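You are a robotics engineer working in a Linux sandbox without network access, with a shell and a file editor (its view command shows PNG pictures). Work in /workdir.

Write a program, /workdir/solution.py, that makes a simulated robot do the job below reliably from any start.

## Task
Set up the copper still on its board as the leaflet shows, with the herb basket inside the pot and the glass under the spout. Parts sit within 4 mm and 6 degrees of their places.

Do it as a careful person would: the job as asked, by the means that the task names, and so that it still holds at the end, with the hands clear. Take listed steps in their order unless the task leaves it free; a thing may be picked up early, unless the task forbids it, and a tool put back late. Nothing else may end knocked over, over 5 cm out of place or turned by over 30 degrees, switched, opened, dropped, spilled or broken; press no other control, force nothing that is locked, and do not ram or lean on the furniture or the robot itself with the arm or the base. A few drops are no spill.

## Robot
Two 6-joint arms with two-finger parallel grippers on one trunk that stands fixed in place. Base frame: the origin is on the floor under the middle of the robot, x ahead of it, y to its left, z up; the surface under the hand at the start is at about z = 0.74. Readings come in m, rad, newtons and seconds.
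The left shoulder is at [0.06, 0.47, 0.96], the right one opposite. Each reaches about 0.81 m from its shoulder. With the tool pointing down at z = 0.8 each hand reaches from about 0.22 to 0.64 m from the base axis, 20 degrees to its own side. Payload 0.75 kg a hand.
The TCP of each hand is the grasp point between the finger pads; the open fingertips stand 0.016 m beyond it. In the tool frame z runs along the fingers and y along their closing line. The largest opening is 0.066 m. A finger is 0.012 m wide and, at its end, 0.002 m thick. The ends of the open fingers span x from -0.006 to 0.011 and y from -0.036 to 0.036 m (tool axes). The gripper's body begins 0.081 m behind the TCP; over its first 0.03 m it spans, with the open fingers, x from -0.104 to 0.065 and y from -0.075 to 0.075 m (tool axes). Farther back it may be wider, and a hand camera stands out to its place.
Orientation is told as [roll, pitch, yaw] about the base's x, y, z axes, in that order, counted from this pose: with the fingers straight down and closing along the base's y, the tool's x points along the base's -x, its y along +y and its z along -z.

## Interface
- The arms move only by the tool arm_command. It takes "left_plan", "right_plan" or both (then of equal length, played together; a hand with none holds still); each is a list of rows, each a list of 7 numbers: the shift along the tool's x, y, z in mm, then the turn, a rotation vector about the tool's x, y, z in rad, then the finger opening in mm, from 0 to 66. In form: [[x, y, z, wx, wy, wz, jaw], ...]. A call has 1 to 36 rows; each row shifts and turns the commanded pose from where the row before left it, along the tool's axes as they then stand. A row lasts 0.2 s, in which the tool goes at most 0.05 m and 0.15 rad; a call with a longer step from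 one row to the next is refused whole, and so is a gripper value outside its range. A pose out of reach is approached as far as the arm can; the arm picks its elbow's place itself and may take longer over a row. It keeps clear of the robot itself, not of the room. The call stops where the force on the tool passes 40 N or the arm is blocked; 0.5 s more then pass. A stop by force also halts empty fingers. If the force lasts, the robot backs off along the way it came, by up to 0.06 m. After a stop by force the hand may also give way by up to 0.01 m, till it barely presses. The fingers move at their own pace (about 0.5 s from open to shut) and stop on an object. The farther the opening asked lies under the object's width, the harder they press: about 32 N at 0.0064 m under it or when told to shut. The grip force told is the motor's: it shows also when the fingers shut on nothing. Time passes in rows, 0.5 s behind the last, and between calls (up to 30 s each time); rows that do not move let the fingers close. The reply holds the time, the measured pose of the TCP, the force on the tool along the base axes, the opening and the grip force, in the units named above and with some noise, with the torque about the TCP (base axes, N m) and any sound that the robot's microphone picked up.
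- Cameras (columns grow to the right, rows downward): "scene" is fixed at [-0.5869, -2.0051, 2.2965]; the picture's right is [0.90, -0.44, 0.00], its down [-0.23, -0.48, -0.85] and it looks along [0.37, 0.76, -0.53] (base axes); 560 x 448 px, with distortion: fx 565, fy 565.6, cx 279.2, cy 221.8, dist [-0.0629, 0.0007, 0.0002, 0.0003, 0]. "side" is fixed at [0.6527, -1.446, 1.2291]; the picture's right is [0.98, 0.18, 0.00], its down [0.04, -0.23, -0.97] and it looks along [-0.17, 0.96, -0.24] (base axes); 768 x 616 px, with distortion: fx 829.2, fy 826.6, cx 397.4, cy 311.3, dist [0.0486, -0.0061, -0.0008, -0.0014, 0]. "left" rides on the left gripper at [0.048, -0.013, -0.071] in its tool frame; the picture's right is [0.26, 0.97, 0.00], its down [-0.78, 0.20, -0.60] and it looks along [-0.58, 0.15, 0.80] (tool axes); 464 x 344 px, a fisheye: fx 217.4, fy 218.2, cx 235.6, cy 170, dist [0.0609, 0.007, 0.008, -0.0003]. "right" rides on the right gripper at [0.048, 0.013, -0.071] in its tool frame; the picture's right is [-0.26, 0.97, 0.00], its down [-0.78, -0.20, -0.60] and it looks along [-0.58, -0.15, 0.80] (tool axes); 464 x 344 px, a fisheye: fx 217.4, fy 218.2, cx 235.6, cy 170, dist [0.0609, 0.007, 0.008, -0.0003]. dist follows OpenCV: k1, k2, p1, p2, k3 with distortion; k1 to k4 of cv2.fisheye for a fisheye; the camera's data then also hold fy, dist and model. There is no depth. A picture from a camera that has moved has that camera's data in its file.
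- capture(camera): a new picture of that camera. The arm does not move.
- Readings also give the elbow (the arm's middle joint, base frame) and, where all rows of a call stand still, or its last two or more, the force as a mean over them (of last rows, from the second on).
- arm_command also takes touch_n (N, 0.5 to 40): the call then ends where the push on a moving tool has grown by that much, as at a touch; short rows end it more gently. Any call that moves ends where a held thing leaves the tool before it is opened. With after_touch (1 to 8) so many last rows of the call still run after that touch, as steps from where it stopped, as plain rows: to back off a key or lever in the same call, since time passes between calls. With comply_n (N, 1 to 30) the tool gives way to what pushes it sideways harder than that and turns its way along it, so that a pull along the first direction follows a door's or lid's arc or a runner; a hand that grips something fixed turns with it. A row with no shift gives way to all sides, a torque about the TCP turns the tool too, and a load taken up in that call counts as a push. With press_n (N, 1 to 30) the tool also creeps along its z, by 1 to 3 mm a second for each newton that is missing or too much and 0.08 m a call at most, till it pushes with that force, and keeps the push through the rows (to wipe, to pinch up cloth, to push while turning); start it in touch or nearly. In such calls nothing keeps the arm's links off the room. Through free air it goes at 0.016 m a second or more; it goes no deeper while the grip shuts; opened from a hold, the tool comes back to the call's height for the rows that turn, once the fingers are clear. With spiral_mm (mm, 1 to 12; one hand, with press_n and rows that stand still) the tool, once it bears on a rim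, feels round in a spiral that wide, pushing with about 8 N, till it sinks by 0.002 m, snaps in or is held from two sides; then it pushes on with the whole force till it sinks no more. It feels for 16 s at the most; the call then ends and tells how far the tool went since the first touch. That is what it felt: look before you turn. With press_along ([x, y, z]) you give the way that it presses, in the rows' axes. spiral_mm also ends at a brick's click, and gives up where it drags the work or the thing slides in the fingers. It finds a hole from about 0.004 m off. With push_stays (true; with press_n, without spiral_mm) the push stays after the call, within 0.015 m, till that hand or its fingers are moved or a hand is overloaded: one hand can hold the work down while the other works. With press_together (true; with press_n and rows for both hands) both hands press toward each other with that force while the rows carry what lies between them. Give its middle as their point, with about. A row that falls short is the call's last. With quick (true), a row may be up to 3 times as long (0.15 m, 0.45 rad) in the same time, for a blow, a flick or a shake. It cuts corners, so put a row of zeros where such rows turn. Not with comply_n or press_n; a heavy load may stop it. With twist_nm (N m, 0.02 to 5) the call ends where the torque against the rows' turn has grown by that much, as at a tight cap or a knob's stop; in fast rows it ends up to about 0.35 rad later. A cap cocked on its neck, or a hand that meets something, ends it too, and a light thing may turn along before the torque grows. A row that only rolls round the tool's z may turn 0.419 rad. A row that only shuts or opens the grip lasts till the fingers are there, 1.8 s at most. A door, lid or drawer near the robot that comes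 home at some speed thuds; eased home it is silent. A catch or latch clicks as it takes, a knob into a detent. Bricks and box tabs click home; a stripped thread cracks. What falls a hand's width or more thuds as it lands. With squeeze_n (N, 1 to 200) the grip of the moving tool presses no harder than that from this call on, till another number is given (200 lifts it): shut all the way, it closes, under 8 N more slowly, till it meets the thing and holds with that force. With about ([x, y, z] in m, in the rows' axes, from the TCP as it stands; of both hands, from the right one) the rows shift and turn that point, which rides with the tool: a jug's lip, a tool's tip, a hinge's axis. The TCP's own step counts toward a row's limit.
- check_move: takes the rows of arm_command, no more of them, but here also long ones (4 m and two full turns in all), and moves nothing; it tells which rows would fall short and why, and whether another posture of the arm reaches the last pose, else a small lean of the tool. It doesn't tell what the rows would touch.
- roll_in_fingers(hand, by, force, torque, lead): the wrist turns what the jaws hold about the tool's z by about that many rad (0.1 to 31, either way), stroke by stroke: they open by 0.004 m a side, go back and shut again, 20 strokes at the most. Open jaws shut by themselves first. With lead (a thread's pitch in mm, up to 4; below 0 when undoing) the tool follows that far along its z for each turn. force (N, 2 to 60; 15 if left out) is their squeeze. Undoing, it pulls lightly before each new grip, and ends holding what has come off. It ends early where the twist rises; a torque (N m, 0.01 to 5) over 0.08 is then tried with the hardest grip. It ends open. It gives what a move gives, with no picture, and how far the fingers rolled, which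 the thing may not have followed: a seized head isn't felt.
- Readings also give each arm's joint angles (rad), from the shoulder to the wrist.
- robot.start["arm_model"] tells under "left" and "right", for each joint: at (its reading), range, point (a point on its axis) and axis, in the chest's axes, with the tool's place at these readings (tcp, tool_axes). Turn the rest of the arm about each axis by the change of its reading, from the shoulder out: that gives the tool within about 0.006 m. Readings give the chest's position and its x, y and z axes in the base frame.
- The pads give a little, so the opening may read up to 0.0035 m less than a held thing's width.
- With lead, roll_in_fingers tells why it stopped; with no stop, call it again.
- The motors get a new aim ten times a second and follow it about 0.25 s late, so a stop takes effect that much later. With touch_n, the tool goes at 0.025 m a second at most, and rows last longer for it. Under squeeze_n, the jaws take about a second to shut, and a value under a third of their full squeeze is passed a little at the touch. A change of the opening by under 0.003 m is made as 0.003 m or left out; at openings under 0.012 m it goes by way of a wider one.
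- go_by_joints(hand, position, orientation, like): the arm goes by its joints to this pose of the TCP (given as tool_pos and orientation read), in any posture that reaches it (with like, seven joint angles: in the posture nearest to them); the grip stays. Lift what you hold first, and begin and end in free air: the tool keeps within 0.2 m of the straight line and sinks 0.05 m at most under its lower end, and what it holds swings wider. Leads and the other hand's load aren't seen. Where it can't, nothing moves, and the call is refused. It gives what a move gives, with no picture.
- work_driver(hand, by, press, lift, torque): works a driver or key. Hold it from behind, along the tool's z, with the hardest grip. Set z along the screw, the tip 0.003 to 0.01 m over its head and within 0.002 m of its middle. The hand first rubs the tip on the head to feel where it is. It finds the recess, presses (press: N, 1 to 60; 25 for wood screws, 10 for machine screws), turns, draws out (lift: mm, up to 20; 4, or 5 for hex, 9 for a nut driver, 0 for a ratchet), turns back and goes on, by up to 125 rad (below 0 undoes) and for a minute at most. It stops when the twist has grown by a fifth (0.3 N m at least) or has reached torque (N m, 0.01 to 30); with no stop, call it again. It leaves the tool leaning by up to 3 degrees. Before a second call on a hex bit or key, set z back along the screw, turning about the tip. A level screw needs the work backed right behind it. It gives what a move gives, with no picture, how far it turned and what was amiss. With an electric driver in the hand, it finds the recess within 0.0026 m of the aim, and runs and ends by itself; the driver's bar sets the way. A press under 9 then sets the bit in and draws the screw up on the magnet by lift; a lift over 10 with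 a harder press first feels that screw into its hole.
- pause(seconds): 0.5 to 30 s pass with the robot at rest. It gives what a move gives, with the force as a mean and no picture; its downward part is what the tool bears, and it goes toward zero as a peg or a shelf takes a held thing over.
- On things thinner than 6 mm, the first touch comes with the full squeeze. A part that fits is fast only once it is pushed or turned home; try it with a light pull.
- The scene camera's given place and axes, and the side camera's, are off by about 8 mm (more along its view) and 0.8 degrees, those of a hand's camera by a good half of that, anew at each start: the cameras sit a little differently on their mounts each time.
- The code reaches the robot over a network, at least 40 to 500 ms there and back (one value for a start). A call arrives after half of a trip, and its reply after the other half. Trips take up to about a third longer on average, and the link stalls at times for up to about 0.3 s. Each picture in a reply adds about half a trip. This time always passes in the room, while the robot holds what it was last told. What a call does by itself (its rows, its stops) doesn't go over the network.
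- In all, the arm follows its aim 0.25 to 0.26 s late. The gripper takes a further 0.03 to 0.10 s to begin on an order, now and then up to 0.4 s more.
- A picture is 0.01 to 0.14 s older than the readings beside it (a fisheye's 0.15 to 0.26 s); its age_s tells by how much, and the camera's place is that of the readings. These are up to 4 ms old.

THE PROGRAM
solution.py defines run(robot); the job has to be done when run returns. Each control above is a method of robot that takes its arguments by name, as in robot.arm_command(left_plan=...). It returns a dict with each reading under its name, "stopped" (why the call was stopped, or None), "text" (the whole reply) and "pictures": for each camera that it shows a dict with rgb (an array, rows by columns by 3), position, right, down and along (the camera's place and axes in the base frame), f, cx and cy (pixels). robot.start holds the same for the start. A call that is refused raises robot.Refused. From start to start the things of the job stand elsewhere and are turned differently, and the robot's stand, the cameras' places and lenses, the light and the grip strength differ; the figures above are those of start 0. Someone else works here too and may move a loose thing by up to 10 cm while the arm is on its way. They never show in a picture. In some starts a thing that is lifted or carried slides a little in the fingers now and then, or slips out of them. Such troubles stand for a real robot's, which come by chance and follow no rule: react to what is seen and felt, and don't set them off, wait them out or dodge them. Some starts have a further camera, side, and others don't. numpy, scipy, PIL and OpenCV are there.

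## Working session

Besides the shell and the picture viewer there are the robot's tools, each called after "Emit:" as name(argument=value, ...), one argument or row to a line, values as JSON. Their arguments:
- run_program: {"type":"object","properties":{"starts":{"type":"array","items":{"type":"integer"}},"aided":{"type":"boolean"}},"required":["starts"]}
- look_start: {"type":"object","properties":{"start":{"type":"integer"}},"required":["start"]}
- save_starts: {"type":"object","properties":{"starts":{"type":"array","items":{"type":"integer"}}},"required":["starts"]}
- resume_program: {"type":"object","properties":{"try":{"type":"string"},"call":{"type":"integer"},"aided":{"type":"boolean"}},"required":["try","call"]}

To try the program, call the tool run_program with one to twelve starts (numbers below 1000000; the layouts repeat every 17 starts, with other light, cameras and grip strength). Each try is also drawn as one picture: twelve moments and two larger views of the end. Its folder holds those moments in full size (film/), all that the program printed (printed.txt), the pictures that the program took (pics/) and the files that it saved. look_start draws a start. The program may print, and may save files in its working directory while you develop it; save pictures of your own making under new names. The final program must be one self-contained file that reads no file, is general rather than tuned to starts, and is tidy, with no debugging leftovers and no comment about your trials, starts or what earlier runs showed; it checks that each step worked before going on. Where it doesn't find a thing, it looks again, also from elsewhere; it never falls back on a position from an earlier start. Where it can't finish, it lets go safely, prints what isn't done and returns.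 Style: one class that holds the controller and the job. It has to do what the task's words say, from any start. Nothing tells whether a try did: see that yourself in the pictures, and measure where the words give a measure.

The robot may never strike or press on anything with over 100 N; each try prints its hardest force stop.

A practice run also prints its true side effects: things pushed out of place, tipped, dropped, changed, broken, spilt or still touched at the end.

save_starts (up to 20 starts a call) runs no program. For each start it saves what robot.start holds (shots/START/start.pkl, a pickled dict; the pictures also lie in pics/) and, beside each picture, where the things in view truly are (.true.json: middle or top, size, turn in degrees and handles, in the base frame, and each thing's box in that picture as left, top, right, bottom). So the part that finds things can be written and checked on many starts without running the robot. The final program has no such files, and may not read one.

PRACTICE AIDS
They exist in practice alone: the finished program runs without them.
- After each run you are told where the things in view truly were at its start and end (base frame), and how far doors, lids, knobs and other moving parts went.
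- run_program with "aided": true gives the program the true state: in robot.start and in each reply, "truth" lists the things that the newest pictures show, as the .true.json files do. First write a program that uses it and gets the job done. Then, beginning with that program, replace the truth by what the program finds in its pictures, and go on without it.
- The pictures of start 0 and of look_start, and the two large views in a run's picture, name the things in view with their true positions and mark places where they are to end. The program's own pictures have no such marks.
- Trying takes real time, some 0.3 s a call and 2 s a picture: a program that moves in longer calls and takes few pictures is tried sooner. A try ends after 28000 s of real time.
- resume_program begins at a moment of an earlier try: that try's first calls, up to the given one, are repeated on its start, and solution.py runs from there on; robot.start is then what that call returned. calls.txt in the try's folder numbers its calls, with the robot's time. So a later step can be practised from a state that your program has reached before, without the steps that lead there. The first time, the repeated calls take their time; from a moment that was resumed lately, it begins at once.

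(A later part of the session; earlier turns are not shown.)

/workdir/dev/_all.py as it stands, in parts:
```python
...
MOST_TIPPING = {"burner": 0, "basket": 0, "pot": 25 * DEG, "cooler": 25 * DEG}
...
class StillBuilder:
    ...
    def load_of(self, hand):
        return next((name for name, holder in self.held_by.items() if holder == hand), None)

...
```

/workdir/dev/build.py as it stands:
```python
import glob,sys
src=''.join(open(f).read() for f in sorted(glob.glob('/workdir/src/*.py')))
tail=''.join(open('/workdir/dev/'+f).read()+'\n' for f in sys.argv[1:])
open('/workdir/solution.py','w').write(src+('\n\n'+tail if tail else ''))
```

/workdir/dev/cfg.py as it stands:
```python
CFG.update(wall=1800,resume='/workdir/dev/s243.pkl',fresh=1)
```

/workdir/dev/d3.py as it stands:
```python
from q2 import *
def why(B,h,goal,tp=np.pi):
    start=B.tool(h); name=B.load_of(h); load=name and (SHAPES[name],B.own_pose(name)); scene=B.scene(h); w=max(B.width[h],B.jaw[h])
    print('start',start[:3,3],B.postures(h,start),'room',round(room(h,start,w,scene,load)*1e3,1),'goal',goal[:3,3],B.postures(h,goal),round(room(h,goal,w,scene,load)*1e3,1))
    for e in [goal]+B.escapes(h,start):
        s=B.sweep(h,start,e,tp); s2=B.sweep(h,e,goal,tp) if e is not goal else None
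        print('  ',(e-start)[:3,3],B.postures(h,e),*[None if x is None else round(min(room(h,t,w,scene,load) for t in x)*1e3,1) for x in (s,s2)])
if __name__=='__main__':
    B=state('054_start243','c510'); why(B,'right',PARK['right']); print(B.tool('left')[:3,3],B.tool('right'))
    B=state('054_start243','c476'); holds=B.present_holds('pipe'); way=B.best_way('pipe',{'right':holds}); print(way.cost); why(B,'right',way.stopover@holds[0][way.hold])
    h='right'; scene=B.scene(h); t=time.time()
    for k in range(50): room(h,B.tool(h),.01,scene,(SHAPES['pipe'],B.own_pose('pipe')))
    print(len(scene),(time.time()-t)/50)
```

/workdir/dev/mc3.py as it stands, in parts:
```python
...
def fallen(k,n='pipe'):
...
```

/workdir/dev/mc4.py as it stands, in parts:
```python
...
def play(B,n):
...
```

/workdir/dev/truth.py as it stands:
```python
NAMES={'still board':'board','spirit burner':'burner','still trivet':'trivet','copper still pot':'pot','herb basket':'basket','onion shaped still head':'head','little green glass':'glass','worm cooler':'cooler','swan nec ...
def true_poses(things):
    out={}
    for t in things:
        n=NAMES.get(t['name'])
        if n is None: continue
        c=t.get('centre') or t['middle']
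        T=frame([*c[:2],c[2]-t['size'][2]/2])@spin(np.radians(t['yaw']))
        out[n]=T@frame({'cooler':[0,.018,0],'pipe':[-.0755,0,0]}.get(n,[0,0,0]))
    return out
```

```bash
cd /workdir/dev; export OMP_NUM_THREADS=1 OPENBLAS_NUM_THREADS=1; grep " 626 " /tmp/a.txt; grep -v -E "^ok.*lean [0-9]+ [a-z]+( pick-[lr]){1,3} [0-9]+$" /tmp/c.txt| cut -c1-330 | tail -n +6; wc -l /tmp/c.txt; cat > d8.py <<'E'
from mc4 import *
from d3 import why
k,n=int(sys.argv[1]),sys.argv[2]
B,s=fallen(k,n); tr=B.travel
def spy(h,goal):
    try: tr(h,goal)
    except Failure: why(B,h,goal,MOST_TIPPING.get(B.load_of(h),np.pi)); sys.exit()
B.travel=spy; play(B,n)
E
python d8.py 626 thermometer & python d8.py 429 cooler > /tmp/b.txt; wait; cat /tmp/b.txt
```

```text
ok 626 L 14 [ 0.51 -0.19] lean 64 thermometer pick-r det [right arm finds no free way] det [right arm finds no free way] det [right arm finds no free way] det [right arm finds no free way] det [right arm finds no free way] det pick-l 123
55 /tmp/c.txt
start [ 0.52 -0.21  0.79] [ 0.21  1.06  1.06  0.97  1.47 -1.89] room 2.0 goal [0.41 0.1  0.89] [ 1.07  0.78  1.14 -0.38  0.51 -0.4 ] 30.0
   [-0.1  0.3  0.1] [ 1.07  0.78  1.14 -0.38  0.51 -0.4 ] -50.4 None
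   [0.   0.   0.04] [ 0.21  0.98  1.08  0.96  1.51 -1.84] -4.7 -50.3
   [0.   0.   0.09] [ 0.21  0.89  1.08  0.96  1.56 -1.76] -3.4 -50.5
   [0.   0.   0.16] [ 0.21  0.79  1.02  0.96  1.65 -1.63] -1.0 -51.1
   [-0.04 -0.01  0.05] [ 0.21  0.83  1.36  0.97  1.44 -1.94] -8.2 -51.1
   [-0.06 -0.01  0.11] [ 0.21  0.65  1.46  0.97  1.48 -1.88] -8.2 -51.4
   [-0.08 -0.02  0.19] [ 0.21  0.47  1.49  0.96  1.57 -1.75] -8.0 -32.4
   [-0.13 -0.03  0.27] [ 0.21  0.23  1.59  0.96  1.65 -1.64] -7.2 -13.0
   [-0.1  -0.02  0.02] [ 0.21  0.74  1.67  1.01  1.31 -2.13] -10.5 -50.1
   [-0.17 -0.04  0.1 ] [ 0.21  0.39  1.99  1.    1.33 -2.11] -8.2 -32.9
   [ 0.03 -0.05  0.04] [ 0.11  1.06  0.93  0.92  1.62 -1.83] -6.0 -50.7
start [ 0.3  -0.26  0.84] [ 1.03  0.78  1.61 -0.55  1.83  1.08] room -18.8 goal [ 0.49 -0.15  0.97] [ 0.27  0.76  1.21  1.28  1.58 -1.98] 18.3
   [0.19 0.11 0.13] [ 0.27  0.76  1.21  1.28  1.58 -1.98] None None
   [0.   0.   0.04] [ 1.03  0.69  1.63 -0.56  1.9   1.03] -18.8 None
   [0.   0.   0.09] [ 1.03  0.58  1.62 -0.58  2.    0.97] -18.0 None
   [0.   0.   0.16] [ 1.03  0.46  1.56 -0.64  2.14  0.85] -17.0 None
   [-0.02 -0.03  0.05] [ 1.03  0.57  1.82 -0.55  1.84  1.07] -38.4 None
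   [-0.03 -0.05  0.11] [ 1.03  0.39  1.89 -0.57  1.93  1.01] -33.5 None
   [-0.04 -0.07  0.19] [ 1.03  0.19  1.88 -0.62  2.11  0.88] -23.6 None
   [-0.05 -0.09  0.02] [ 1.03  0.53  2.07 -0.53  1.65  1.18] -69.4 None
   [-0.09 -0.15  0.1 ] [ 1.03  0.15  2.33 -0.54  1.76  1.12] -64.2 None
   [-0.    0.07  0.03] [ 1.1   0.87  1.31 -0.53  2.04  1.01] -20.5 None
```

```bash
cd /workdir; python dev/build.py; sed -n 1,24p solution.py; awk 'length>120' solution.py; python -m pyflakes solution.py 2>&1 | head; grep -n "#" solution.py | grep -v -- "-----" | cut -c1-160 | sed 's/.*# /# /' ; grep -n -i "open(\|pickle\|truth\|start [0-9]" solution.py; wc -l solution.py
```

```text
"""Sets up the copper still on its board, in the order of the leaflet.

The hand cameras are matched against outline models of the parts. One Kalman
filter holds the errors of both arms and the poses of all parts. One hand
carries a part while the other hand's camera watches it go into its seat.
"""
from collections import Counter
from contextlib import suppress
from itertools import product
from types import SimpleNamespace

import cv2
import numpy as np
from scipy.interpolate import CubicSpline
from scipy.linalg import block_diag
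from scipy.sparse.csgraph import dijkstra
from scipy.spatial import ConvexHull, cKDTree
from scipy.spatial.transform import Rotation

MM = 1e-3
DEG = np.pi / 180
UP = np.array([0.0, 0.0, 1.0])
TABLE = 0.74

python3.13: No module named pyflakes
# A solid has smooth skins, sharp creases and a signed distance. Sizes are given in mm.
# Each part's frame lies in the middle of its foot, z up.
# After what turn about its upright a part looks the same again; the others are round.
# A thermometer that has toppled may hide its white dial: it lies on the dial, on the rim, or on rim and tip.
# The finger on the tool's +y side; y counts from the opening at the fingertips.
# two ends and the way out of the finger
# the rail, the wrist, the camera on its bracket, and the fisheye
# A seventh unknown lets the whole outline swell, as blur and glare make it do.
# Colours against the table's: log(red / green), log(green / blue), log(brightness), and their deviations.
# where in the tool frame a part is gripped
# the least by which the fingers open to let go
# the shapes are generous, so this much overlap will do as a last resort
# the cost of a grasp that is meant for a part that has fallen over
# in the order of the leaflet
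# pressed down, it would lean in its socket
# The board is taken by the cooler's stand: round its column, or across its rim.
# What has to come off before a part can be moved.
# Expected errors of an arm: its base, joint zeros, joint sag per N m, joint play, flange,
# a wander that changes with the posture, and the camera's mount.
# the share of a part's outline that a picture has to bear out
# under this share, a part is not where it is thought to be
# with more doubt about its turn, a part's outline would fit anything
# newtons that the force reading may show with nothing touched
# radians by which a joint's aim may be learnt to lead it
# N m that a shoulder lifts without trouble
# How far a part may be tipped on its way: some would spill, and the heavy ones would swing in the fingers.
# The left hand's places for a first look round: x, y, z, azimuth and tilt. The first ones face the table's middle.
# how far along the table the fingertips get from their shoulder
# how far from a shoulder a part can still be seated
# how far that goes with any hold
# with a straighter elbow, an arm is too unsteady to seat a part
# for one part
# poses of the known parts: in the room, or in the tool frame while held
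# found by a search, and not borne out by a new picture yet
# grows while pictures do not bear a part out
# the hand and the tool frame that the present step is after
# how often no way was found with a part in the fingers
# toward where the board may be slid: a little nearer than it stood at first
# brightens a dark camera's pictures
# by the outline alone, as a glaring picture may not show the colour
# the way may lead out of a cramped posture, but not into one
# how fast the room has to grow from a narrow end
# once it is in a common grasp, it may stop over again
# a search needs the whole picture round the target
# the outlines of the others do not show their spin
# The second look guides the part in. It is then along the fingers' closing line, or along the spout.
# deep in its seat it may rub
# the soft arm falls short
# its lean is measured more closely, and shows also in how far the dial hangs over
2611 solution.py
```

```bash
cd /workdir; cp solution.py dev/solution_056.py; rm -rf src_056; cp -r src src_056; pkill -f mc4.py; df -h /workdir | tail -1
```

```text
/dev/vda        252G   10G   72G  13% /
```

Emit:
run_program(
  starts=[238,239,240,241,244,245],
)

```text
start 238: the program ran to its end; ended at 1137 s after 653 calls; force stops 0; side effects: none; picture: runs/056_start238/film.png
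truly, at the start (base frame, m): still board middle [0.473, -0.024, 0.798], turned -165.0 degrees; spirit burner middle [0.437, 0.195, 0.761], turned -146.0 degrees; still trivet middle [0.335, 0.319, 0.773], turned -83.0 degrees; copper still pot middle [0.519, 0.336, 0.792], turned -175.0 degrees; herb basket middle [0.747, 0.358, 0.772], turned -114.0 degrees; onion shaped still head middle [0.662, 0.184, 0.791], turned -108.0 degrees; little green glass middle [0.349, -0.208, 0.767], turned -179.0 degrees; worm cooler middle [0.421, -0.415, 0.788], turned -83.0 degrees; swan neck pipe middle [0.545, -0.333, 0.82], turned -86.0 degrees; dial thermometer middle [0.636, -0.302, 0.761], turned 118.0 degrees; thermometer holder middle [0.465, -0.285, 0.753], turned -90.0 degrees
truly, at the end (base frame, m): still board middle [0.473, -0.024, 0.798], turned -165.0 degrees; spirit burner middle [0.553, -0.021, 0.779], turned 97.0 degrees; still trivet middle [0.553, -0.021, 0.791], turned -44.0 degrees; copper still pot middle [0.554, -0.022, 0.868], turned -134.0 degrees; herb basket middle [0.554, -0.023, 0.914], turned -106.0 degrees; onion shaped still head middle [0.554, -0.022, 0.959], turned -132.0 degrees; little green glass middle [0.378, 0.007, 0.785], turned 53.0 degrees; worm cooler middle [0.395, -0.045, 0.888], turned -165.0 degrees; swan neck pipe middle [0.482, -0.041, 0.988], turned -166.0 degrees; dial thermometer middle [0.556, -0.022, 1.057], turned 9.0 degrees; thermometer holder middle [0.465, -0.285, 0.753], turned -90.0 degrees; pipe rest middle [0.546, -0.338, 0.791], turned -86.0 degrees
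Trouble with the glass: the glass is not where it was
The still is set up.

start 239: the program ran to its end; ended at 1624 s after 970 calls; force stops 0; side effects: none; picture: runs/056_start239/film.png
truly, at the start (base frame, m): still board middle [0.455, -0.055, 0.798], turned 29.0 degrees; spirit burner middle [0.342, 0.153, 0.761], turned 18.0 degrees; still trivet middle [0.346, 0.271, 0.773], turned 90.0 degrees; copper still pot middle [0.504, 0.234, 0.792], turned 118.0 degrees; herb basket middle [0.556, 0.416, 0.772], turned 111.0 degrees; onion shaped still head middle [0.671, 0.261, 0.791], turned -100.0 degrees; little green glass middle [0.362, -0.316, 0.767], turned -22.0 degrees; worm cooler middle [0.384, -0.43, 0.788], turned -99.0 degrees; swan neck pipe middle [0.605, -0.342, 0.82], turned -70.0 degrees; dial thermometer middle [0.496, -0.432, 0.761], turned -24.0 degrees; thermometer holder middle [0.465, -0.285, 0.753], turned -90.0 degrees; pipe rest middle [0.606, -0.346, 0.791], turned -70.0 degrees
truly, at the end (base frame, m): still board middle [0.455, -0.055, 0.798], turned 29.0 degrees; spirit burner middle [0.377, -0.078, 0.779], turned -110.0 degrees; still trivet middle [0.378, -0.078, 0.791], turned 149.0 degrees; copper still pot middle [0.378, -0.077, 0.868], turned -177.0 degrees; herb basket middle [0.379, -0.077, 0.914], turned 122.0 degrees; onion shaped still head middle [0.379, -0.077, 0.959], turned -115.0 degrees; little green glass middle [0.554, -0.065, 0.785], turned 123.0 degrees; worm cooler middle [0.526, -0.015, 0.888], turned 28.0 degrees; swan neck pipe middle [0.445, -0.039, 0.988], turned 29.0 degrees; dial thermometer middle [0.377, -0.076, 1.057], turned -10.0 degrees; thermometer holder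 middle [0.465, -0.285, 0.753], turned -90.0 degrees
Trouble with the trivet: the trivet does not go into its seat
Trouble with the trivet: the trivet does not go into its seat
Trouble with the trivet: the trivet does not go into its seat
Trouble with the trivet: the trivet does not go into its seat
The still is set up.

start 240: the program ran to its end; ended at 1138 s after 625 calls; force stops 0; side effects: none; picture: runs/056_start240/film.png
truly, at the start (base frame, m): still board middle [0.587, 0.083, 0.798], turned -94.0 degrees; spirit burner middle [0.301, 0.013, 0.761], turned -67.0 degrees; still trivet middle [0.405, 0.436, 0.773], turned 15.0 degrees; copper still pot middle [0.381, 0.198, 0.792], turned 163.0 degrees; herb basket middle [0.555, 0.35, 0.772], turned 126.0 degrees; onion shaped still head middle [0.574, 0.553, 0.791], turned -177.0 degrees; little green glass middle [0.535, -0.396, 0.767], turned -41.0 degrees; worm cooler middle [0.373, -0.269, 0.788], turned -7.0 degrees; swan neck pipe middle [0.59, -0.218, 0.82], turned -78.0 degrees; dial thermometer middle [0.413, -0.122, 0.761], turned 31.0 degrees; thermometer holder middle [0.465, -0.185, 0.753], turned -90.0 degrees; pipe rest middle [0.591, -0.223, 0.791], turned -78.0 degrees
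truly, at the end (base frame, m): still board middle [0.587, 0.083, 0.798], turned -94.0 degrees; spirit burner middle [0.609, 0.161, 0.779], turned 4.0 degrees; still trivet middle [0.61, 0.16, 0.791], turned -94.0 degrees; copper still pot middle [0.61, 0.159, 0.868], turned -61.0 degrees; herb basket middle [0.611, 0.16, 0.914], turned -178.0 degrees; onion shaped still head middle [0.61, 0.16, 0.959], turned -138.0 degrees; little green glass middle [0.527, 0.005, 0.785], turned -97.0 degrees; worm cooler middle [0.583, 0.001, 0.888], turned -93.0 degrees; swan neck pipe middle [0.605, 0.085, 0.988], turned -94.0 degrees; dial thermometer middle [0.609, 0.161, 1.057], turned 73.0 degrees
Trouble with the cooler: the cooler has turned in the fingers
The still is set up.

start 241: the program ran to its end; ended at 1207 s after 587 calls; force stops 1, the hardest at 40 N; side effects: none; picture: runs/056_start241/film.png
truly, at the start (base frame, m): still board middle [0.494, -0.178, 0.798], turned 177.0 degrees; spirit burner middle [0.447, 0.342, 0.761], turned 155.0 degrees; still trivet middle [0.461, 0.215, 0.773], turned -98.0 degrees; copper still pot middle [0.565, 0.023, 0.792], turned -19.0 degrees; herb basket middle [0.305, 0.223, 0.772], turned -101.0 degrees; onion shaped still head middle [0.42, 0.045, 0.791], turned 69.0 degrees; little green glass middle [0.288, 0.03, 0.767], turned 141.0 degrees; worm cooler middle [0.335, -0.469, 0.788], turned -127.0 degrees; swan neck pipe middle [0.539, -0.409, 0.82], turned -93.0 degrees; dial thermometer middle [0.466, -0.448, 0.761], turned -77.0 degrees; thermometer holder middle [0.415, -0.335, 0.753], turned -90.0 degrees; pipe rest middle [0.539, -0.413, 0.791], turned -93.0 degrees
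truly, at the end (base frame, m): still board middle [0.494, -0.178, 0.798], turned 177.0 degrees; spirit burner middle [0.57, -0.2, 0.779], turned 39.0 degrees; still trivet middle [0.572, -0.199, 0.791], turned 177.0 degrees; copper still pot middle [0.573, -0.199, 0.868], turned -86.0 degrees; herb basket middle [0.573, -0.199, 0.914], turned -100.0 degrees; onion shaped still head middle [0.573, -0.199, 0.959], turned 44.0 degrees; little green glass middle [0.417, -0.118, 0.785], turned -65.0 degrees; worm cooler middle [0.413, -0.173, 0.888], turned 177.0 degrees; swan neck pipe middle [0.497, -0.195, 0.988], turned 177.0 degrees; dial thermometer middle [0.572, -0.199, 1.057], turned -169.0 degrees; thermometer holder middle [0.415, -0.335, 0.753], turned -90.0 degrees; pipe rest middle [0.538, -0.413, 0.791], turned -93.0 degrees
The still is set up.

start 244: the program ran to its end; ended at 1016 s after 448 calls; force stops 0; side effects: none; picture: runs/056_start244/film.png
truly, at the start (base frame, m): still board middle [0.487, -0.122, 0.798], turned -86.0 degrees; spirit burner middle [0.561, 0.362, 0.761], turned 150.0 degrees; still trivet middle [0.354, 0.275, 0.773], turned 8.0 degrees; copper still pot middle [0.533, 0.155, 0.792], turned -4.0 degrees; herb basket middle [0.313, 0.073, 0.772], turned 103.0 degrees; onion shaped still head middle [0.698, 0.218, 0.791], turned 40.0 degrees; little green glass middle [0.415, 0.097, 0.767], turned 156.0 degrees; worm cooler middle [0.468, -0.506, 0.788], turned 167.0 degrees; swan neck pipe middle [0.607, -0.425, 0.82], turned -97.0 degrees; dial thermometer middle [0.385, -0.354, 0.761], turned 55.0 degrees; thermometer holder middle [0.465, -0.335, 0.753], turned -90.0 degrees; pipe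 rest middle [0.607, -0.43, 0.791], turned -97.0 degrees
truly, at the end (base frame, m): still board middle [0.487, -0.122, 0.798], turned -86.0 degrees; spirit burner middle [0.499, -0.043, 0.779], turned 96.0 degrees; still trivet middle [0.5, -0.044, 0.791], turned -86.0 degrees; copper still pot middle [0.501, -0.044, 0.868], turned 42.0 degrees; herb basket middle [0.501, -0.044, 0.914], turned 43.0 degrees; onion shaped still head middle [0.5, -0.044, 0.959], turned 18.0 degrees; little green glass middle [0.438, -0.207, 0.785], turned 85.0 degrees; worm cooler middle [0.492, -0.203, 0.888], turned -88.0 degrees; swan neck pipe middle [0.505, -0.118, 0.988], turned -86.0 degrees; dial thermometer middle [0.499, -0.043, 1.057], turned 148.0 degrees; thermometer holder middle [0.465, -0.335, 0.753], turned -90.0 degrees
The still is set up.

start 245: the program ran to its end; ended at 1279 s after 646 calls; force stops 0; side effects: none; picture: runs/056_start245/film.png
truly, at the start (base frame, m): still board middle [0.551, 0.07, 0.798], turned 2.0 degrees; spirit burner middle [0.44, 0.241, 0.761], turned -7.0 degrees; still trivet middle [0.32, 0.135, 0.773], turned 6.0 degrees; copper still pot middle [0.594, 0.274, 0.792], turned 83.0 degrees; herb basket middle [0.471, 0.346, 0.772], turned -176.0 degrees; onion shaped still head middle [0.732, 0.405, 0.791], turned -30.0 degrees; little green glass middle [0.508, -0.265, 0.767], turned -163.0 degrees; worm cooler middle [0.342, -0.315, 0.788], turned 35.0 degrees; swan neck pipe middle [0.598, -0.173, 0.82], turned -98.0 degrees; dial thermometer middle [0.51, -0.387, 0.761], turned -133.0 degrees; thermometer holder middle [0.465, -0.185, 0.753], turned -90.0 degrees; pipe rest middle [0.597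, -0.177, 0.791], turned -98.0 degrees
truly, at the end (base frame, m): still board middle [0.551, 0.07, 0.798], turned 2.0 degrees; spirit burner middle [0.473, 0.086, 0.779], turned -50.0 degrees; still trivet middle [0.473, 0.086, 0.791], turned 2.0 degrees; copper still pot middle [0.473, 0.086, 0.868], turned 60.0 degrees; herb basket middle [0.473, 0.086, 0.914], turned 146.0 degrees; onion shaped still head middle [0.473, 0.086, 0.959], turned -21.0 degrees; little green glass middle [0.635, 0.019, 0.785], turned 138.0 degrees; worm cooler middle [0.633, 0.073, 0.888], turned 0.0 degrees; swan neck pipe middle [0.549, 0.088, 0.988], turned 1.0 degrees; dial thermometer middle [0.472, 0.085, 1.057], turned -161.0 degrees
Trouble with the glass: the right arm was stopped: stopped in row 6 (right hand): the held thing left the tool; the commanded pose is now the measured one
The still is set up.
```

```bash
cd /workdir; cmp solution.py dev/solution_056.py && echo same; ls runs | tail -8; cat dev/ends.py; tail -3 dev/ends.txt; cat dev/pl.py
```

```text
same
054_start243
055_start243
056_start238
056_start239
056_start240
056_start241
056_start244
056_start245
import numpy as np
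P=(-78.2,18.1); at=dict(burner=P,trivet=P,pot=P,basket=P,head=P,glass=(81.9,-55.3),cooler=(81.9,.5),pipe=(-2.7,18.1),thermo=P)
for l in open('ends.txt'):
    G=[list(map(float,g.split())) for g in l.split('|')]; s,x,y,a=G[0]; out=''
    for (n,p),g in zip(at.items(),G[1:]):
        e=abs(complex(g[0]-x,g[1]-y)*1e3*np.exp(-1j*np.radians(a))-complex(*p)); per=120 if n=='trivet' else 360
        out+=f' {n} {e:.1f}'+(f'/{abs((g[2]-a+per/2)%per-per/2):.0f}°' if len(g)>2 else '')
    print(int(s),out)
221 0.473 -0.024 -165 | 0.553 -0.019 | 0.553 -0.021 -44 | 0.552 -0.019 | 0.553 -0.02 | 0.552 -0.02 | 0.378 0.007 | 0.394 -0.045 -165 | 0.479 -0.04 -164 | 0.551 -0.019
222 0.455 -0.055 29 | 0.378 -0.078 | 0.377 -0.077 149 | 0.376 -0.077 | 0.376 -0.077 | 0.376 -0.077 | 0.554 -0.064 | 0.526 -0.016 28 | 0.443 -0.04 29 | 0.376 -0.076
223 0.587 0.084 -94 | 0.61 0.161 | 0.611 0.161 -93 | 0.61 0.16 | 0.61 0.16 | 0.611 0.161 | 0.528 0.005 | 0.583 0.002 -94 | 0.606 0.086 -93 | 0.61 0.162
import sys,glob,json,cv2,numpy as np,os
tiles=[]
for run in sorted(glob.glob(f'/workdir/runs/{sys.argv[1]}_*')):
    fs=sorted(glob.glob(run+'/pics/*.png'),key=lambda f:int(os.path.basename(f).split('_')[0]))[-6:-4]; col=[]
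    for f in fs:
        im=cv2.imread(f)[::-1,::-1]; h=im.shape[0]; im=im[h-175:h-5,60:404]; col.append(cv2.putText(cv2.resize(im,None,fx=1.3,fy=1.3,interpolation=cv2.INTER_CUBIC),run[-3:]+' '+os.path.basename(f),(3,14),0,.5,(0,0,255),2))
    tiles.append(np.hstack(col))
if len(tiles)%2: tiles.append(0*tiles[0])
cv2.imwrite('a.png',np.vstack([np.hstack(tiles[i:i+2]) for i in range(0,len(tiles),2)]))
```

View /workdir/runs/056_start239/film.png

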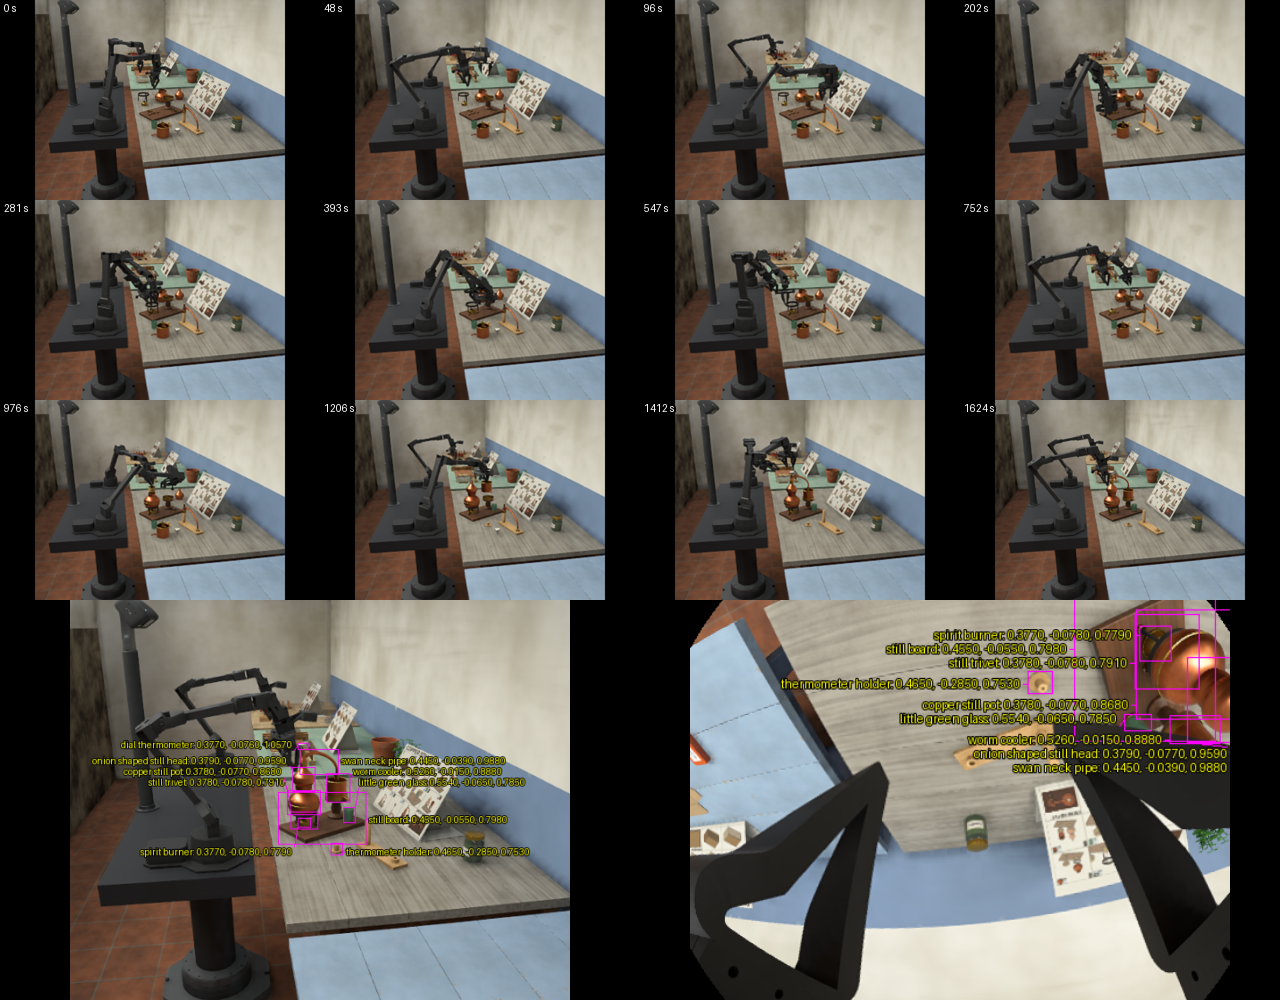

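```bash
cd /workdir/dev; cat >> ends.txt <<'E'
238 0.473 -0.024 -165 | 0.553 -0.021 | 0.553 -0.021 -44 | 0.554 -0.022 | 0.554 -0.023 | 0.554 -0.022 | 0.378 0.007 | 0.395 -0.045 -165 | 0.482 -0.041 -166 | 0.556 -0.022
239 0.455 -0.055 29 | 0.377 -0.078 | 0.378 -0.078 149 | 0.378 -0.077 | 0.379 -0.077 | 0.379 -0.077 | 0.554 -0.065 | 0.526 -0.015 28 | 0.445 -0.039 29 | 0.377 -0.076
240 0.587 0.083 -94 | 0.609 0.161 | 0.61 0.16 -94 | 0.61 0.159 | 0.611 0.16 | 0.61 0.16 | 0.527 0.005 | 0.583 0.001 -93 | 0.605 0.085 -94 | 0.609 0.161
241 0.494 -0.178 177 | 0.57 -0.2 | 0.572 -0.199 177 | 0.573 -0.199 | 0.573 -0.199 | 0.573 -0.199 | 0.417 -0.118 | 0.413 -0.173 177 | 0.497 -0.195 177 | 0.572 -0.199
244 0.487 -0.122 -86 | 0.499 -0.043 | 0.5 -0.044 -86 | 0.501 -0.044 | 0.501 -0.044 | 0.5 -0.044 | 0.438 -0.207 | 0.492 -0.203 -88 | 0.505 -0.118 -86 | 0.499 -0.043
245 0.551 0.07 2 | 0.473 0.086 | 0.473 0.086 2 | 0.473 0.086 | 0.473 0.086 | 0.473 0.086 | 0.635 0.019 | 0.633 0.073 0 | 0.549 0.088 1 | 0.472 0.085
E
python ends.py | tail -6; python pl.py 056
```

```text
238  burner 0.3 trivet 0.3/1° pot 1.1 basket 1.9 head 1.1 glass 2.0 cooler 1.2/0° pipe 1.7/1° thermo 2.9
239  burner 1.2 trivet 0.9/0° pot 0.2 basket 1.2 head 1.2 glass 1.5 cooler 0.4/1° pipe 1.9/0° thermo 1.4
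240  burner 2.0 trivet 0.6/0° pot 0.9 basket 0.6 head 0.6 glass 0.9 cooler 1.2/1° pipe 0.6/0° thermo 2.0
241  burner 1.2 trivet 1.4/0° pot 2.2 basket 2.2 head 2.2 glass 2.0 cooler 1.5/0° pipe 1.7/0° thermo 1.4
244  burner 0.7 trivet 1.3/0° pot 1.9 basket 1.9 head 1.3 glass 0.7 cooler 1.4/2° pipe 0.1/0° thermo 0.7
245  burner 1.0 trivet 1.0/0° pot 1.0 basket 1.0 head 1.0 glass 1.4 cooler 0.4/2° pipe 1.3/1° thermo 0.4
```

View /workdir/dev/a.png

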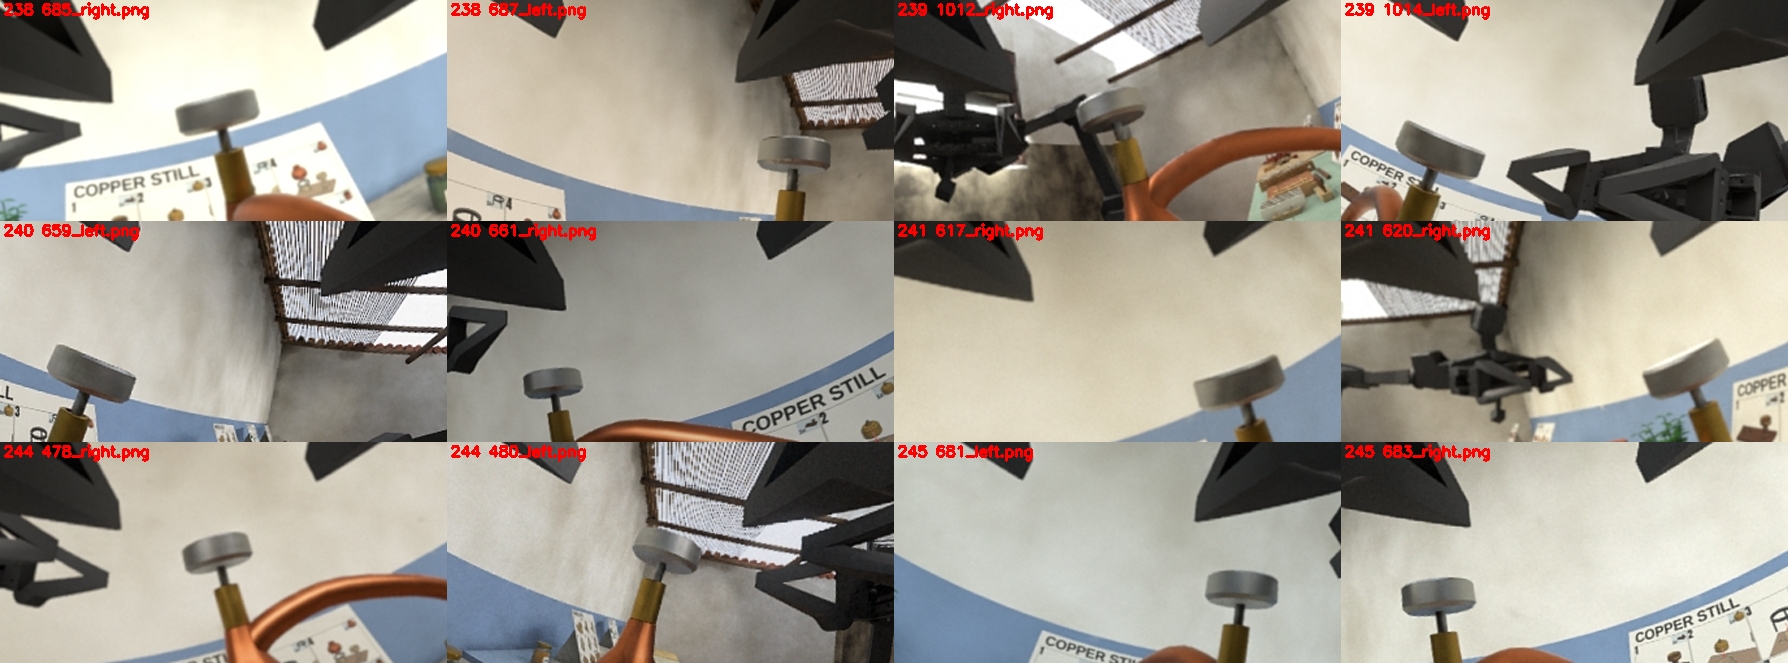

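Emit:
run_program(
  starts=[246,247,248,249,250,260],
)

```text
start 246: the program ran to its end; ended at 1043 s after 563 calls; force stops 0; side effects: none; picture: runs/057_start246/film.png
truly, at the start (base frame, m): still board middle [0.442, -0.005, 0.798], turned 177.0 degrees; spirit burner middle [0.393, 0.255, 0.761], turned -26.0 degrees; still trivet middle [0.318, 0.365, 0.773], turned -165.0 degrees; copper still pot middle [0.579, 0.311, 0.792], turned -1.0 degrees; herb basket middle [0.636, 0.195, 0.772], turned -70.0 degrees; onion shaped still head middle [0.61, 0.492, 0.791], turned 93.0 degrees; little green glass middle [0.318, -0.146, 0.767], turned -106.0 degrees; worm cooler middle [0.43, -0.37, 0.788], turned -110.0 degrees; swan neck pipe middle [0.587, -0.234, 0.82], turned -74.0 degrees; dial thermometer middle [0.387, -0.218, 0.761], turned 173.0 degrees; short divider middle [0.4, 0.973, 0.771], turned -90.0 degrees; thermometer holder middle [0.465, -0.185, 0.753], turned -90.0 degrees; short divider middle [0.4, 1.01, 0.771], turned -90.0 degrees; mould peg middle [0.545, 0.973, 0.782], turned -90.0 degrees; short divider holder middle [0.4, 1.029, 0.75], turned -90.0 degrees; short divider middle [0.4, 1.047, 0.771], turned -90.0 degrees
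truly, at the end (base frame, m): still board middle [0.442, -0.006, 0.798], turned 177.0 degrees; spirit burner middle [0.518, -0.028, 0.779], turned -158.0 degrees; still trivet middle [0.519, -0.028, 0.791], turned -63.0 degrees; copper still pot middle [0.52, -0.029, 0.868], turned -1.0 degrees; herb basket middle [0.52, -0.03, 0.914], turned -87.0 degrees; onion shaped still head middle [0.52, -0.029, 0.959], turned 115.0 degrees; little green glass middle [0.362, 0.055, 0.785], turned -157.0 degrees; worm cooler middle [0.36, 0.0, 0.888], turned 178.0 degrees; swan neck pipe middle [0.445, -0.023, 0.988], turned 177.0 degrees; dial thermometer middle [0.52, -0.028, 1.057], turned 79.0 degrees
Trouble with the glass: the glass is not where it was
The still is set up.

start 247: the program ran to its end; ended at 1355 s after 585 calls; force stops 0; side effects: none; picture: runs/057_start247/film.png
truly, at the start (base frame, m): still board middle [0.559, -0.046, 0.798], turned -113.0 degrees; spirit burner middle [0.368, -0.056, 0.761], turned 48.0 degrees; still trivet middle [0.316, 0.365, 0.773], turned 20.0 degrees; copper still pot middle [0.337, 0.214, 0.792], turned 77.0 degrees; herb basket middle [0.458, 0.394, 0.772], turned -63.0 degrees; onion shaped still head middle [0.576, 0.33, 0.791], turned -19.0 degrees; little green glass middle [0.36, -0.338, 0.767], turned -22.0 degrees; worm cooler middle [0.467, -0.491, 0.788], turned 11.0 degrees; swan neck pipe middle [0.6, -0.36, 0.82], turned -81.0 degrees; dial thermometer middle [0.32, -0.134, 0.761], turned -92.0 degrees; thermometer holder middle [0.465, -0.285, 0.753], turned -90.0 degrees
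truly, at the end (base frame, m): still board middle [0.517, -0.081, 0.798], turned -113.0 degrees; spirit burner middle [0.563, -0.015, 0.779], turned 62.0 degrees; still trivet middle [0.564, -0.016, 0.791], turned 128.0 degrees; copper still pot middle [0.565, -0.017, 0.868], turned 172.0 degrees; herb basket middle [0.565, -0.016, 0.914], turned 166.0 degrees; onion shaped still head middle [0.565, -0.017, 0.959], turned -65.0 degrees; little green glass middle [0.435, -0.135, 0.785], turned 90.0 degrees; worm cooler middle [0.486, -0.156, 0.888], turned -112.0 degrees; swan neck pipe middle [0.536, -0.086, 0.988], turned -113.0 degrees; dial thermometer middle [0.567, -0.017, 1.057], turned -165.0 degrees; thermometer holder middle [0.465, -0.285, 0.753], turned -90.0 degrees
Trouble with the burner: the board seems to have moved
Trouble with the cooler: the cooler is not where it was
The still is set up.

start 248: the program ran to its end; ended at 1256 s after 608 calls; force stops 0; side effects: none; picture: runs/057_start248/film.png
truly, at the start (base frame, m): still board middle [0.454, -0.006, 0.798], turned 85.0 degrees; spirit burner middle [0.295, 0.16, 0.761], turned 69.0 degrees; still trivet middle [0.337, 0.321, 0.773], turned 122.0 degrees; copper still pot middle [0.515, 0.322, 0.792], turned -156.0 degrees; herb basket middle [0.422, 0.47, 0.772], turned 51.0 degrees; onion shaped still head middle [0.661, 0.133, 0.791], turned -153.0 degrees; little green glass middle [0.301, -0.063, 0.767], turned -118.0 degrees; worm cooler middle [0.371, -0.381, 0.788], turned 88.0 degrees; swan neck pipe middle [0.561, -0.354, 0.82], turned -98.0 degrees; dial thermometer middle [0.63, -0.023, 0.761], turned 12.0 degrees; thermometer holder middle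 [0.465, -0.235, 0.753], turned -90.0 degrees; pipe rest middle [0.561, -0.359, 0.791], turned -98.0 degrees
truly, at the end (base frame, m): still board middle [0.454, -0.006, 0.798], turned 85.0 degrees; spirit burner middle [0.429, -0.083, 0.779], turned 71.0 degrees; still trivet middle [0.429, -0.083, 0.791], turned -35.0 degrees; copper still pot middle [0.429, -0.083, 0.868], turned 130.0 degrees; herb basket middle [0.429, -0.083, 0.914], turned 16.0 degrees; onion shaped still head middle [0.428, -0.083, 0.959], turned 171.0 degrees; little green glass middle [0.516, 0.07, 0.785], turned -20.0 degrees; worm cooler middle [0.462, 0.076, 0.888], turned 86.0 degrees; swan neck pipe middle [0.437, -0.007, 0.988], turned 84.0 degrees; dial thermometer middle [0.428, -0.083, 1.057], turned -88.0 degrees; thermometer holder middle [0.465, -0.235, 0.753], turned -90.0 degrees; pipe rest middle [0.56, -0.359, 0.791], turned -98.0 degrees
Trouble with the basket: the left arm was stopped: stopped in row 19 (left hand): the held thing left the tool; the commanded pose is now the measured one
The still is set up.

start 249: the program ran to its end; ended at 1095 s after 608 calls; force stops 0; side effects: none; picture: runs/057_start249/film.png
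truly, at the start (base frame, m): still board middle [0.426, -0.076, 0.798], turned 2.0 degrees; spirit burner middle [0.36, 0.083, 0.761], turned 1.0 degrees; still trivet middle [0.325, 0.24, 0.773], turned -90.0 degrees; copper still pot middle [0.523, 0.109, 0.792], turned 95.0 degrees; herb basket middle [0.383, 0.411, 0.772], turned 58.0 degrees; onion shaped still head middle [0.611, 0.323, 0.791], turned 167.0 degrees; little green glass middle [0.661, -0.285, 0.767], turned -116.0 degrees; worm cooler middle [0.461, -0.456, 0.788], turned 88.0 degrees; swan neck pipe middle [0.58, -0.351, 0.82], turned -90.0 degrees; dial thermometer middle [0.653, -0.179, 0.761], turned -85.0 degrees; thermometer holder middle [0.465, -0.285, 0.753], turned -90.0 degrees; pipe rest middle [0.58, -0.355, 0.791], turned -90.0 degrees
truly, at the end (base frame, m): still board middle [0.426, -0.076, 0.798], turned 2.0 degrees; spirit burner middle [0.347, -0.061, 0.779], turned -69.0 degrees; still trivet middle [0.348, -0.061, 0.791], turned 2.0 degrees; copper still pot middle [0.349, -0.061, 0.868], turned 70.0 degrees; herb basket middle [0.348, -0.061, 0.914], turned 109.0 degrees; onion shaped still head middle [0.348, -0.06, 0.959], turned 91.0 degrees; little green glass middle [0.511, -0.127, 0.785], turned -60.0 degrees; worm cooler middle [0.509, -0.072, 0.888], turned 2.0 degrees; swan neck pipe middle [0.423, -0.057, 0.988], turned 2.0 degrees; dial thermometer middle [0.347, -0.06, 1.057], turned -79.0 degrees; thermometer holder middle [0.465, -0.285, 0.753], turned -90.0 degrees
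The still is set up.

start 250: the program ran to its end; ended at 879 s after 483 calls; force stops 0; side effects: none; picture: runs/057_start250/film.png
truly, at the start (base frame, m): still board middle [0.472, -0.06, 0.798], turned -90.0 degrees; spirit burner middle [0.372, 0.264, 0.761], turned 126.0 degrees; still trivet middle [0.609, 0.335, 0.773], turned -169.0 degrees; copper still pot middle [0.49, 0.183, 0.792], turned -81.0 degrees; herb basket middle [0.451, 0.345, 0.772], turned -101.0 degrees; onion shaped still head middle [0.65, 0.129, 0.791], turned -51.0 degrees; little green glass middle [0.329, -0.056, 0.767], turned -9.0 degrees; worm cooler middle [0.317, -0.319, 0.788], turned 157.0 degrees; swan neck pipe middle [0.556, -0.41, 0.82], turned -100.0 degrees; dial thermometer middle [0.613, -0.116, 0.761], turned 2.0 degrees; thermometer holder middle [0.465, -0.285, 0.753], turned -90.0 degrees
truly, at the end (base frame, m): still board middle [0.472, -0.06, 0.798], turned -90.0 degrees; spirit burner middle [0.49, 0.019, 0.779], turned -1.0 degrees; still trivet middle [0.491, 0.018, 0.791], turned 150.0 degrees; copper still pot middle [0.49, 0.017, 0.868], turned -63.0 degrees; herb basket middle [0.491, 0.017, 0.914], turned -15.0 degrees; onion shaped still head middle [0.491, 0.018, 0.959], turned -84.0 degrees; little green glass middle [0.417, -0.141, 0.785], turned -61.0 degrees; worm cooler middle [0.472, -0.142, 0.888], turned -89.0 degrees; swan neck pipe middle [0.49, -0.057, 0.988], turned -91.0 degrees; dial thermometer middle [0.491, 0.018, 1.057], turned -14.0 degrees; thermometer holder middle [0.465, -0.285, 0.753], turned -90.0 degrees; pipe rest middle [0.556, -0.417, 0.791], turned -99.0 degrees
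The still is set up.

start 260: the program ran to its end; ended at 1157 s after 557 calls; force stops 0; side effects: none; picture: runs/057_start260/film.png
truly, at the start (base frame, m): still board middle [0.546, 0.04, 0.798], turned 176.0 degrees; spirit burner middle [0.332, 0.143, 0.761], turned -32.0 degrees; still trivet middle [0.307, 0.375, 0.773], turned 33.0 degrees; copper still pot middle [0.545, 0.291, 0.792], turned -71.0 degrees; herb basket middle [0.699, 0.274, 0.772], turned -147.0 degrees; onion shaped still head middle [0.647, 0.506, 0.791], turned 121.0 degrees; little green glass middle [0.349, -0.112, 0.767], turned -49.0 degrees; worm cooler middle [0.402, -0.396, 0.788], turned -2.0 degrees; swan neck pipe middle [0.595, -0.296, 0.82], turned -66.0 degrees; dial thermometer middle [0.482, -0.321, 0.761], turned 4.0 degrees; thermometer holder middle [0.465, -0.185, 0.753], turned -90.0 degrees; pipe rest middle [0.597, -0.299, 0.791], turned -66.0 degrees
truly, at the end (base frame, m): still board middle [0.546, 0.04, 0.798], turned 176.0 degrees; spirit burner middle [0.622, 0.017, 0.779], turned 27.0 degrees; still trivet middle [0.623, 0.015, 0.791], turned 176.0 degrees; copper still pot middle [0.624, 0.015, 0.868], turned -52.0 degrees; herb basket middle [0.625, 0.015, 0.914], turned -145.0 degrees; onion shaped still head middle [0.624, 0.015, 0.959], turned 132.0 degrees; little green glass middle [0.469, 0.1, 0.785], turned -39.0 degrees; worm cooler middle [0.464, 0.046, 0.888], turned 176.0 degrees; swan neck pipe middle [0.548, 0.022, 0.988], turned 176.0 degrees; dial thermometer middle [0.623, 0.016, 1.057], turned 7.0 degrees
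Trouble with the basket: the left arm was stopped: stopped in row 12 (left hand): the held thing left the tool; the commanded pose is now the measured one
The still is set up.
```

```bash
cd /workdir/dev; cat >> ends.txt <<'E'
246 0.442 -0.006 177 | 0.518 -0.028 | 0.519 -0.028 -63 | 0.52 -0.029 | 0.52 -0.03 | 0.52 -0.029 | 0.362 0.055 | 0.36 0.0 178 | 0.445 -0.023 177 | 0.52 -0.028
247 0.517 -0.081 -113 | 0.563 -0.015 | 0.564 -0.016 128 | 0.565 -0.017 | 0.565 -0.016 | 0.565 -0.017 | 0.435 -0.135 | 0.486 -0.156 -112 | 0.536 -0.086 -113 | 0.567 -0.017
248 0.454 -0.006 85 | 0.429 -0.083 | 0.429 -0.083 -35 | 0.429 -0.083 | 0.429 -0.083 | 0.428 -0.083 | 0.516 0.07 | 0.462 0.076 86 | 0.437 -0.007 84 | 0.428 -0.083
249 0.426 -0.076 2 | 0.347 -0.061 | 0.348 -0.061 2 | 0.349 -0.061 | 0.348 -0.061 | 0.348 -0.06 | 0.511 -0.127 | 0.509 -0.072 2 | 0.423 -0.057 2 | 0.347 -0.06
250 0.472 -0.06 -90 | 0.49 0.019 | 0.491 0.018 150 | 0.49 0.017 | 0.491 0.017 | 0.491 0.018 | 0.417 -0.141 | 0.472 -0.142 -89 | 0.49 -0.057 -91 | 0.491 0.018
260 0.546 0.04 176 | 0.622 0.017 | 0.623 0.015 176 | 0.624 0.015 | 0.625 0.015 | 0.624 0.015 | 0.469 0.1 | 0.464 0.046 176 | 0.548 0.022 176 | 0.623 0.016
E
python ends.py | tail -6; python pl.py 057; cmp ../solution.py solution_056.py && echo same
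```

```text
246  burner 1.2 trivet 0.2/0° pot 1.2 basket 2.0 head 1.2 glass 1.9 cooler 2.2/1° pipe 1.7/0° thermo 0.9
247  burner 1.6 trivet 0.2/1° pot 1.2 basket 0.8 head 1.2 glass 0.9 cooler 0.8/1° pipe 1.3/0° thermo 2.9
248  burner 0.7 trivet 0.7/0° pot 0.7 basket 0.7 head 1.3 glass 0.8 cooler 1.4/1° pipe 1.3/1° thermo 1.3
249  burner 0.4 trivet 0.9/0° pot 1.8 basket 0.9 head 1.0 glass 1.9 cooler 1.3/0° pipe 1.1/0° thermo 0.7
250  burner 0.8 trivet 0.9/0° pot 1.2 basket 1.5 head 0.9 glass 0.9 cooler 0.5/1° pipe 0.3/1° thermo 0.9
260  burner 0.9 trivet 1.5/0° pot 1.9 basket 2.7 head 1.9 glass 1.2 cooler 0.8/0° pipe 0.6/0° thermo 0.6
same
```

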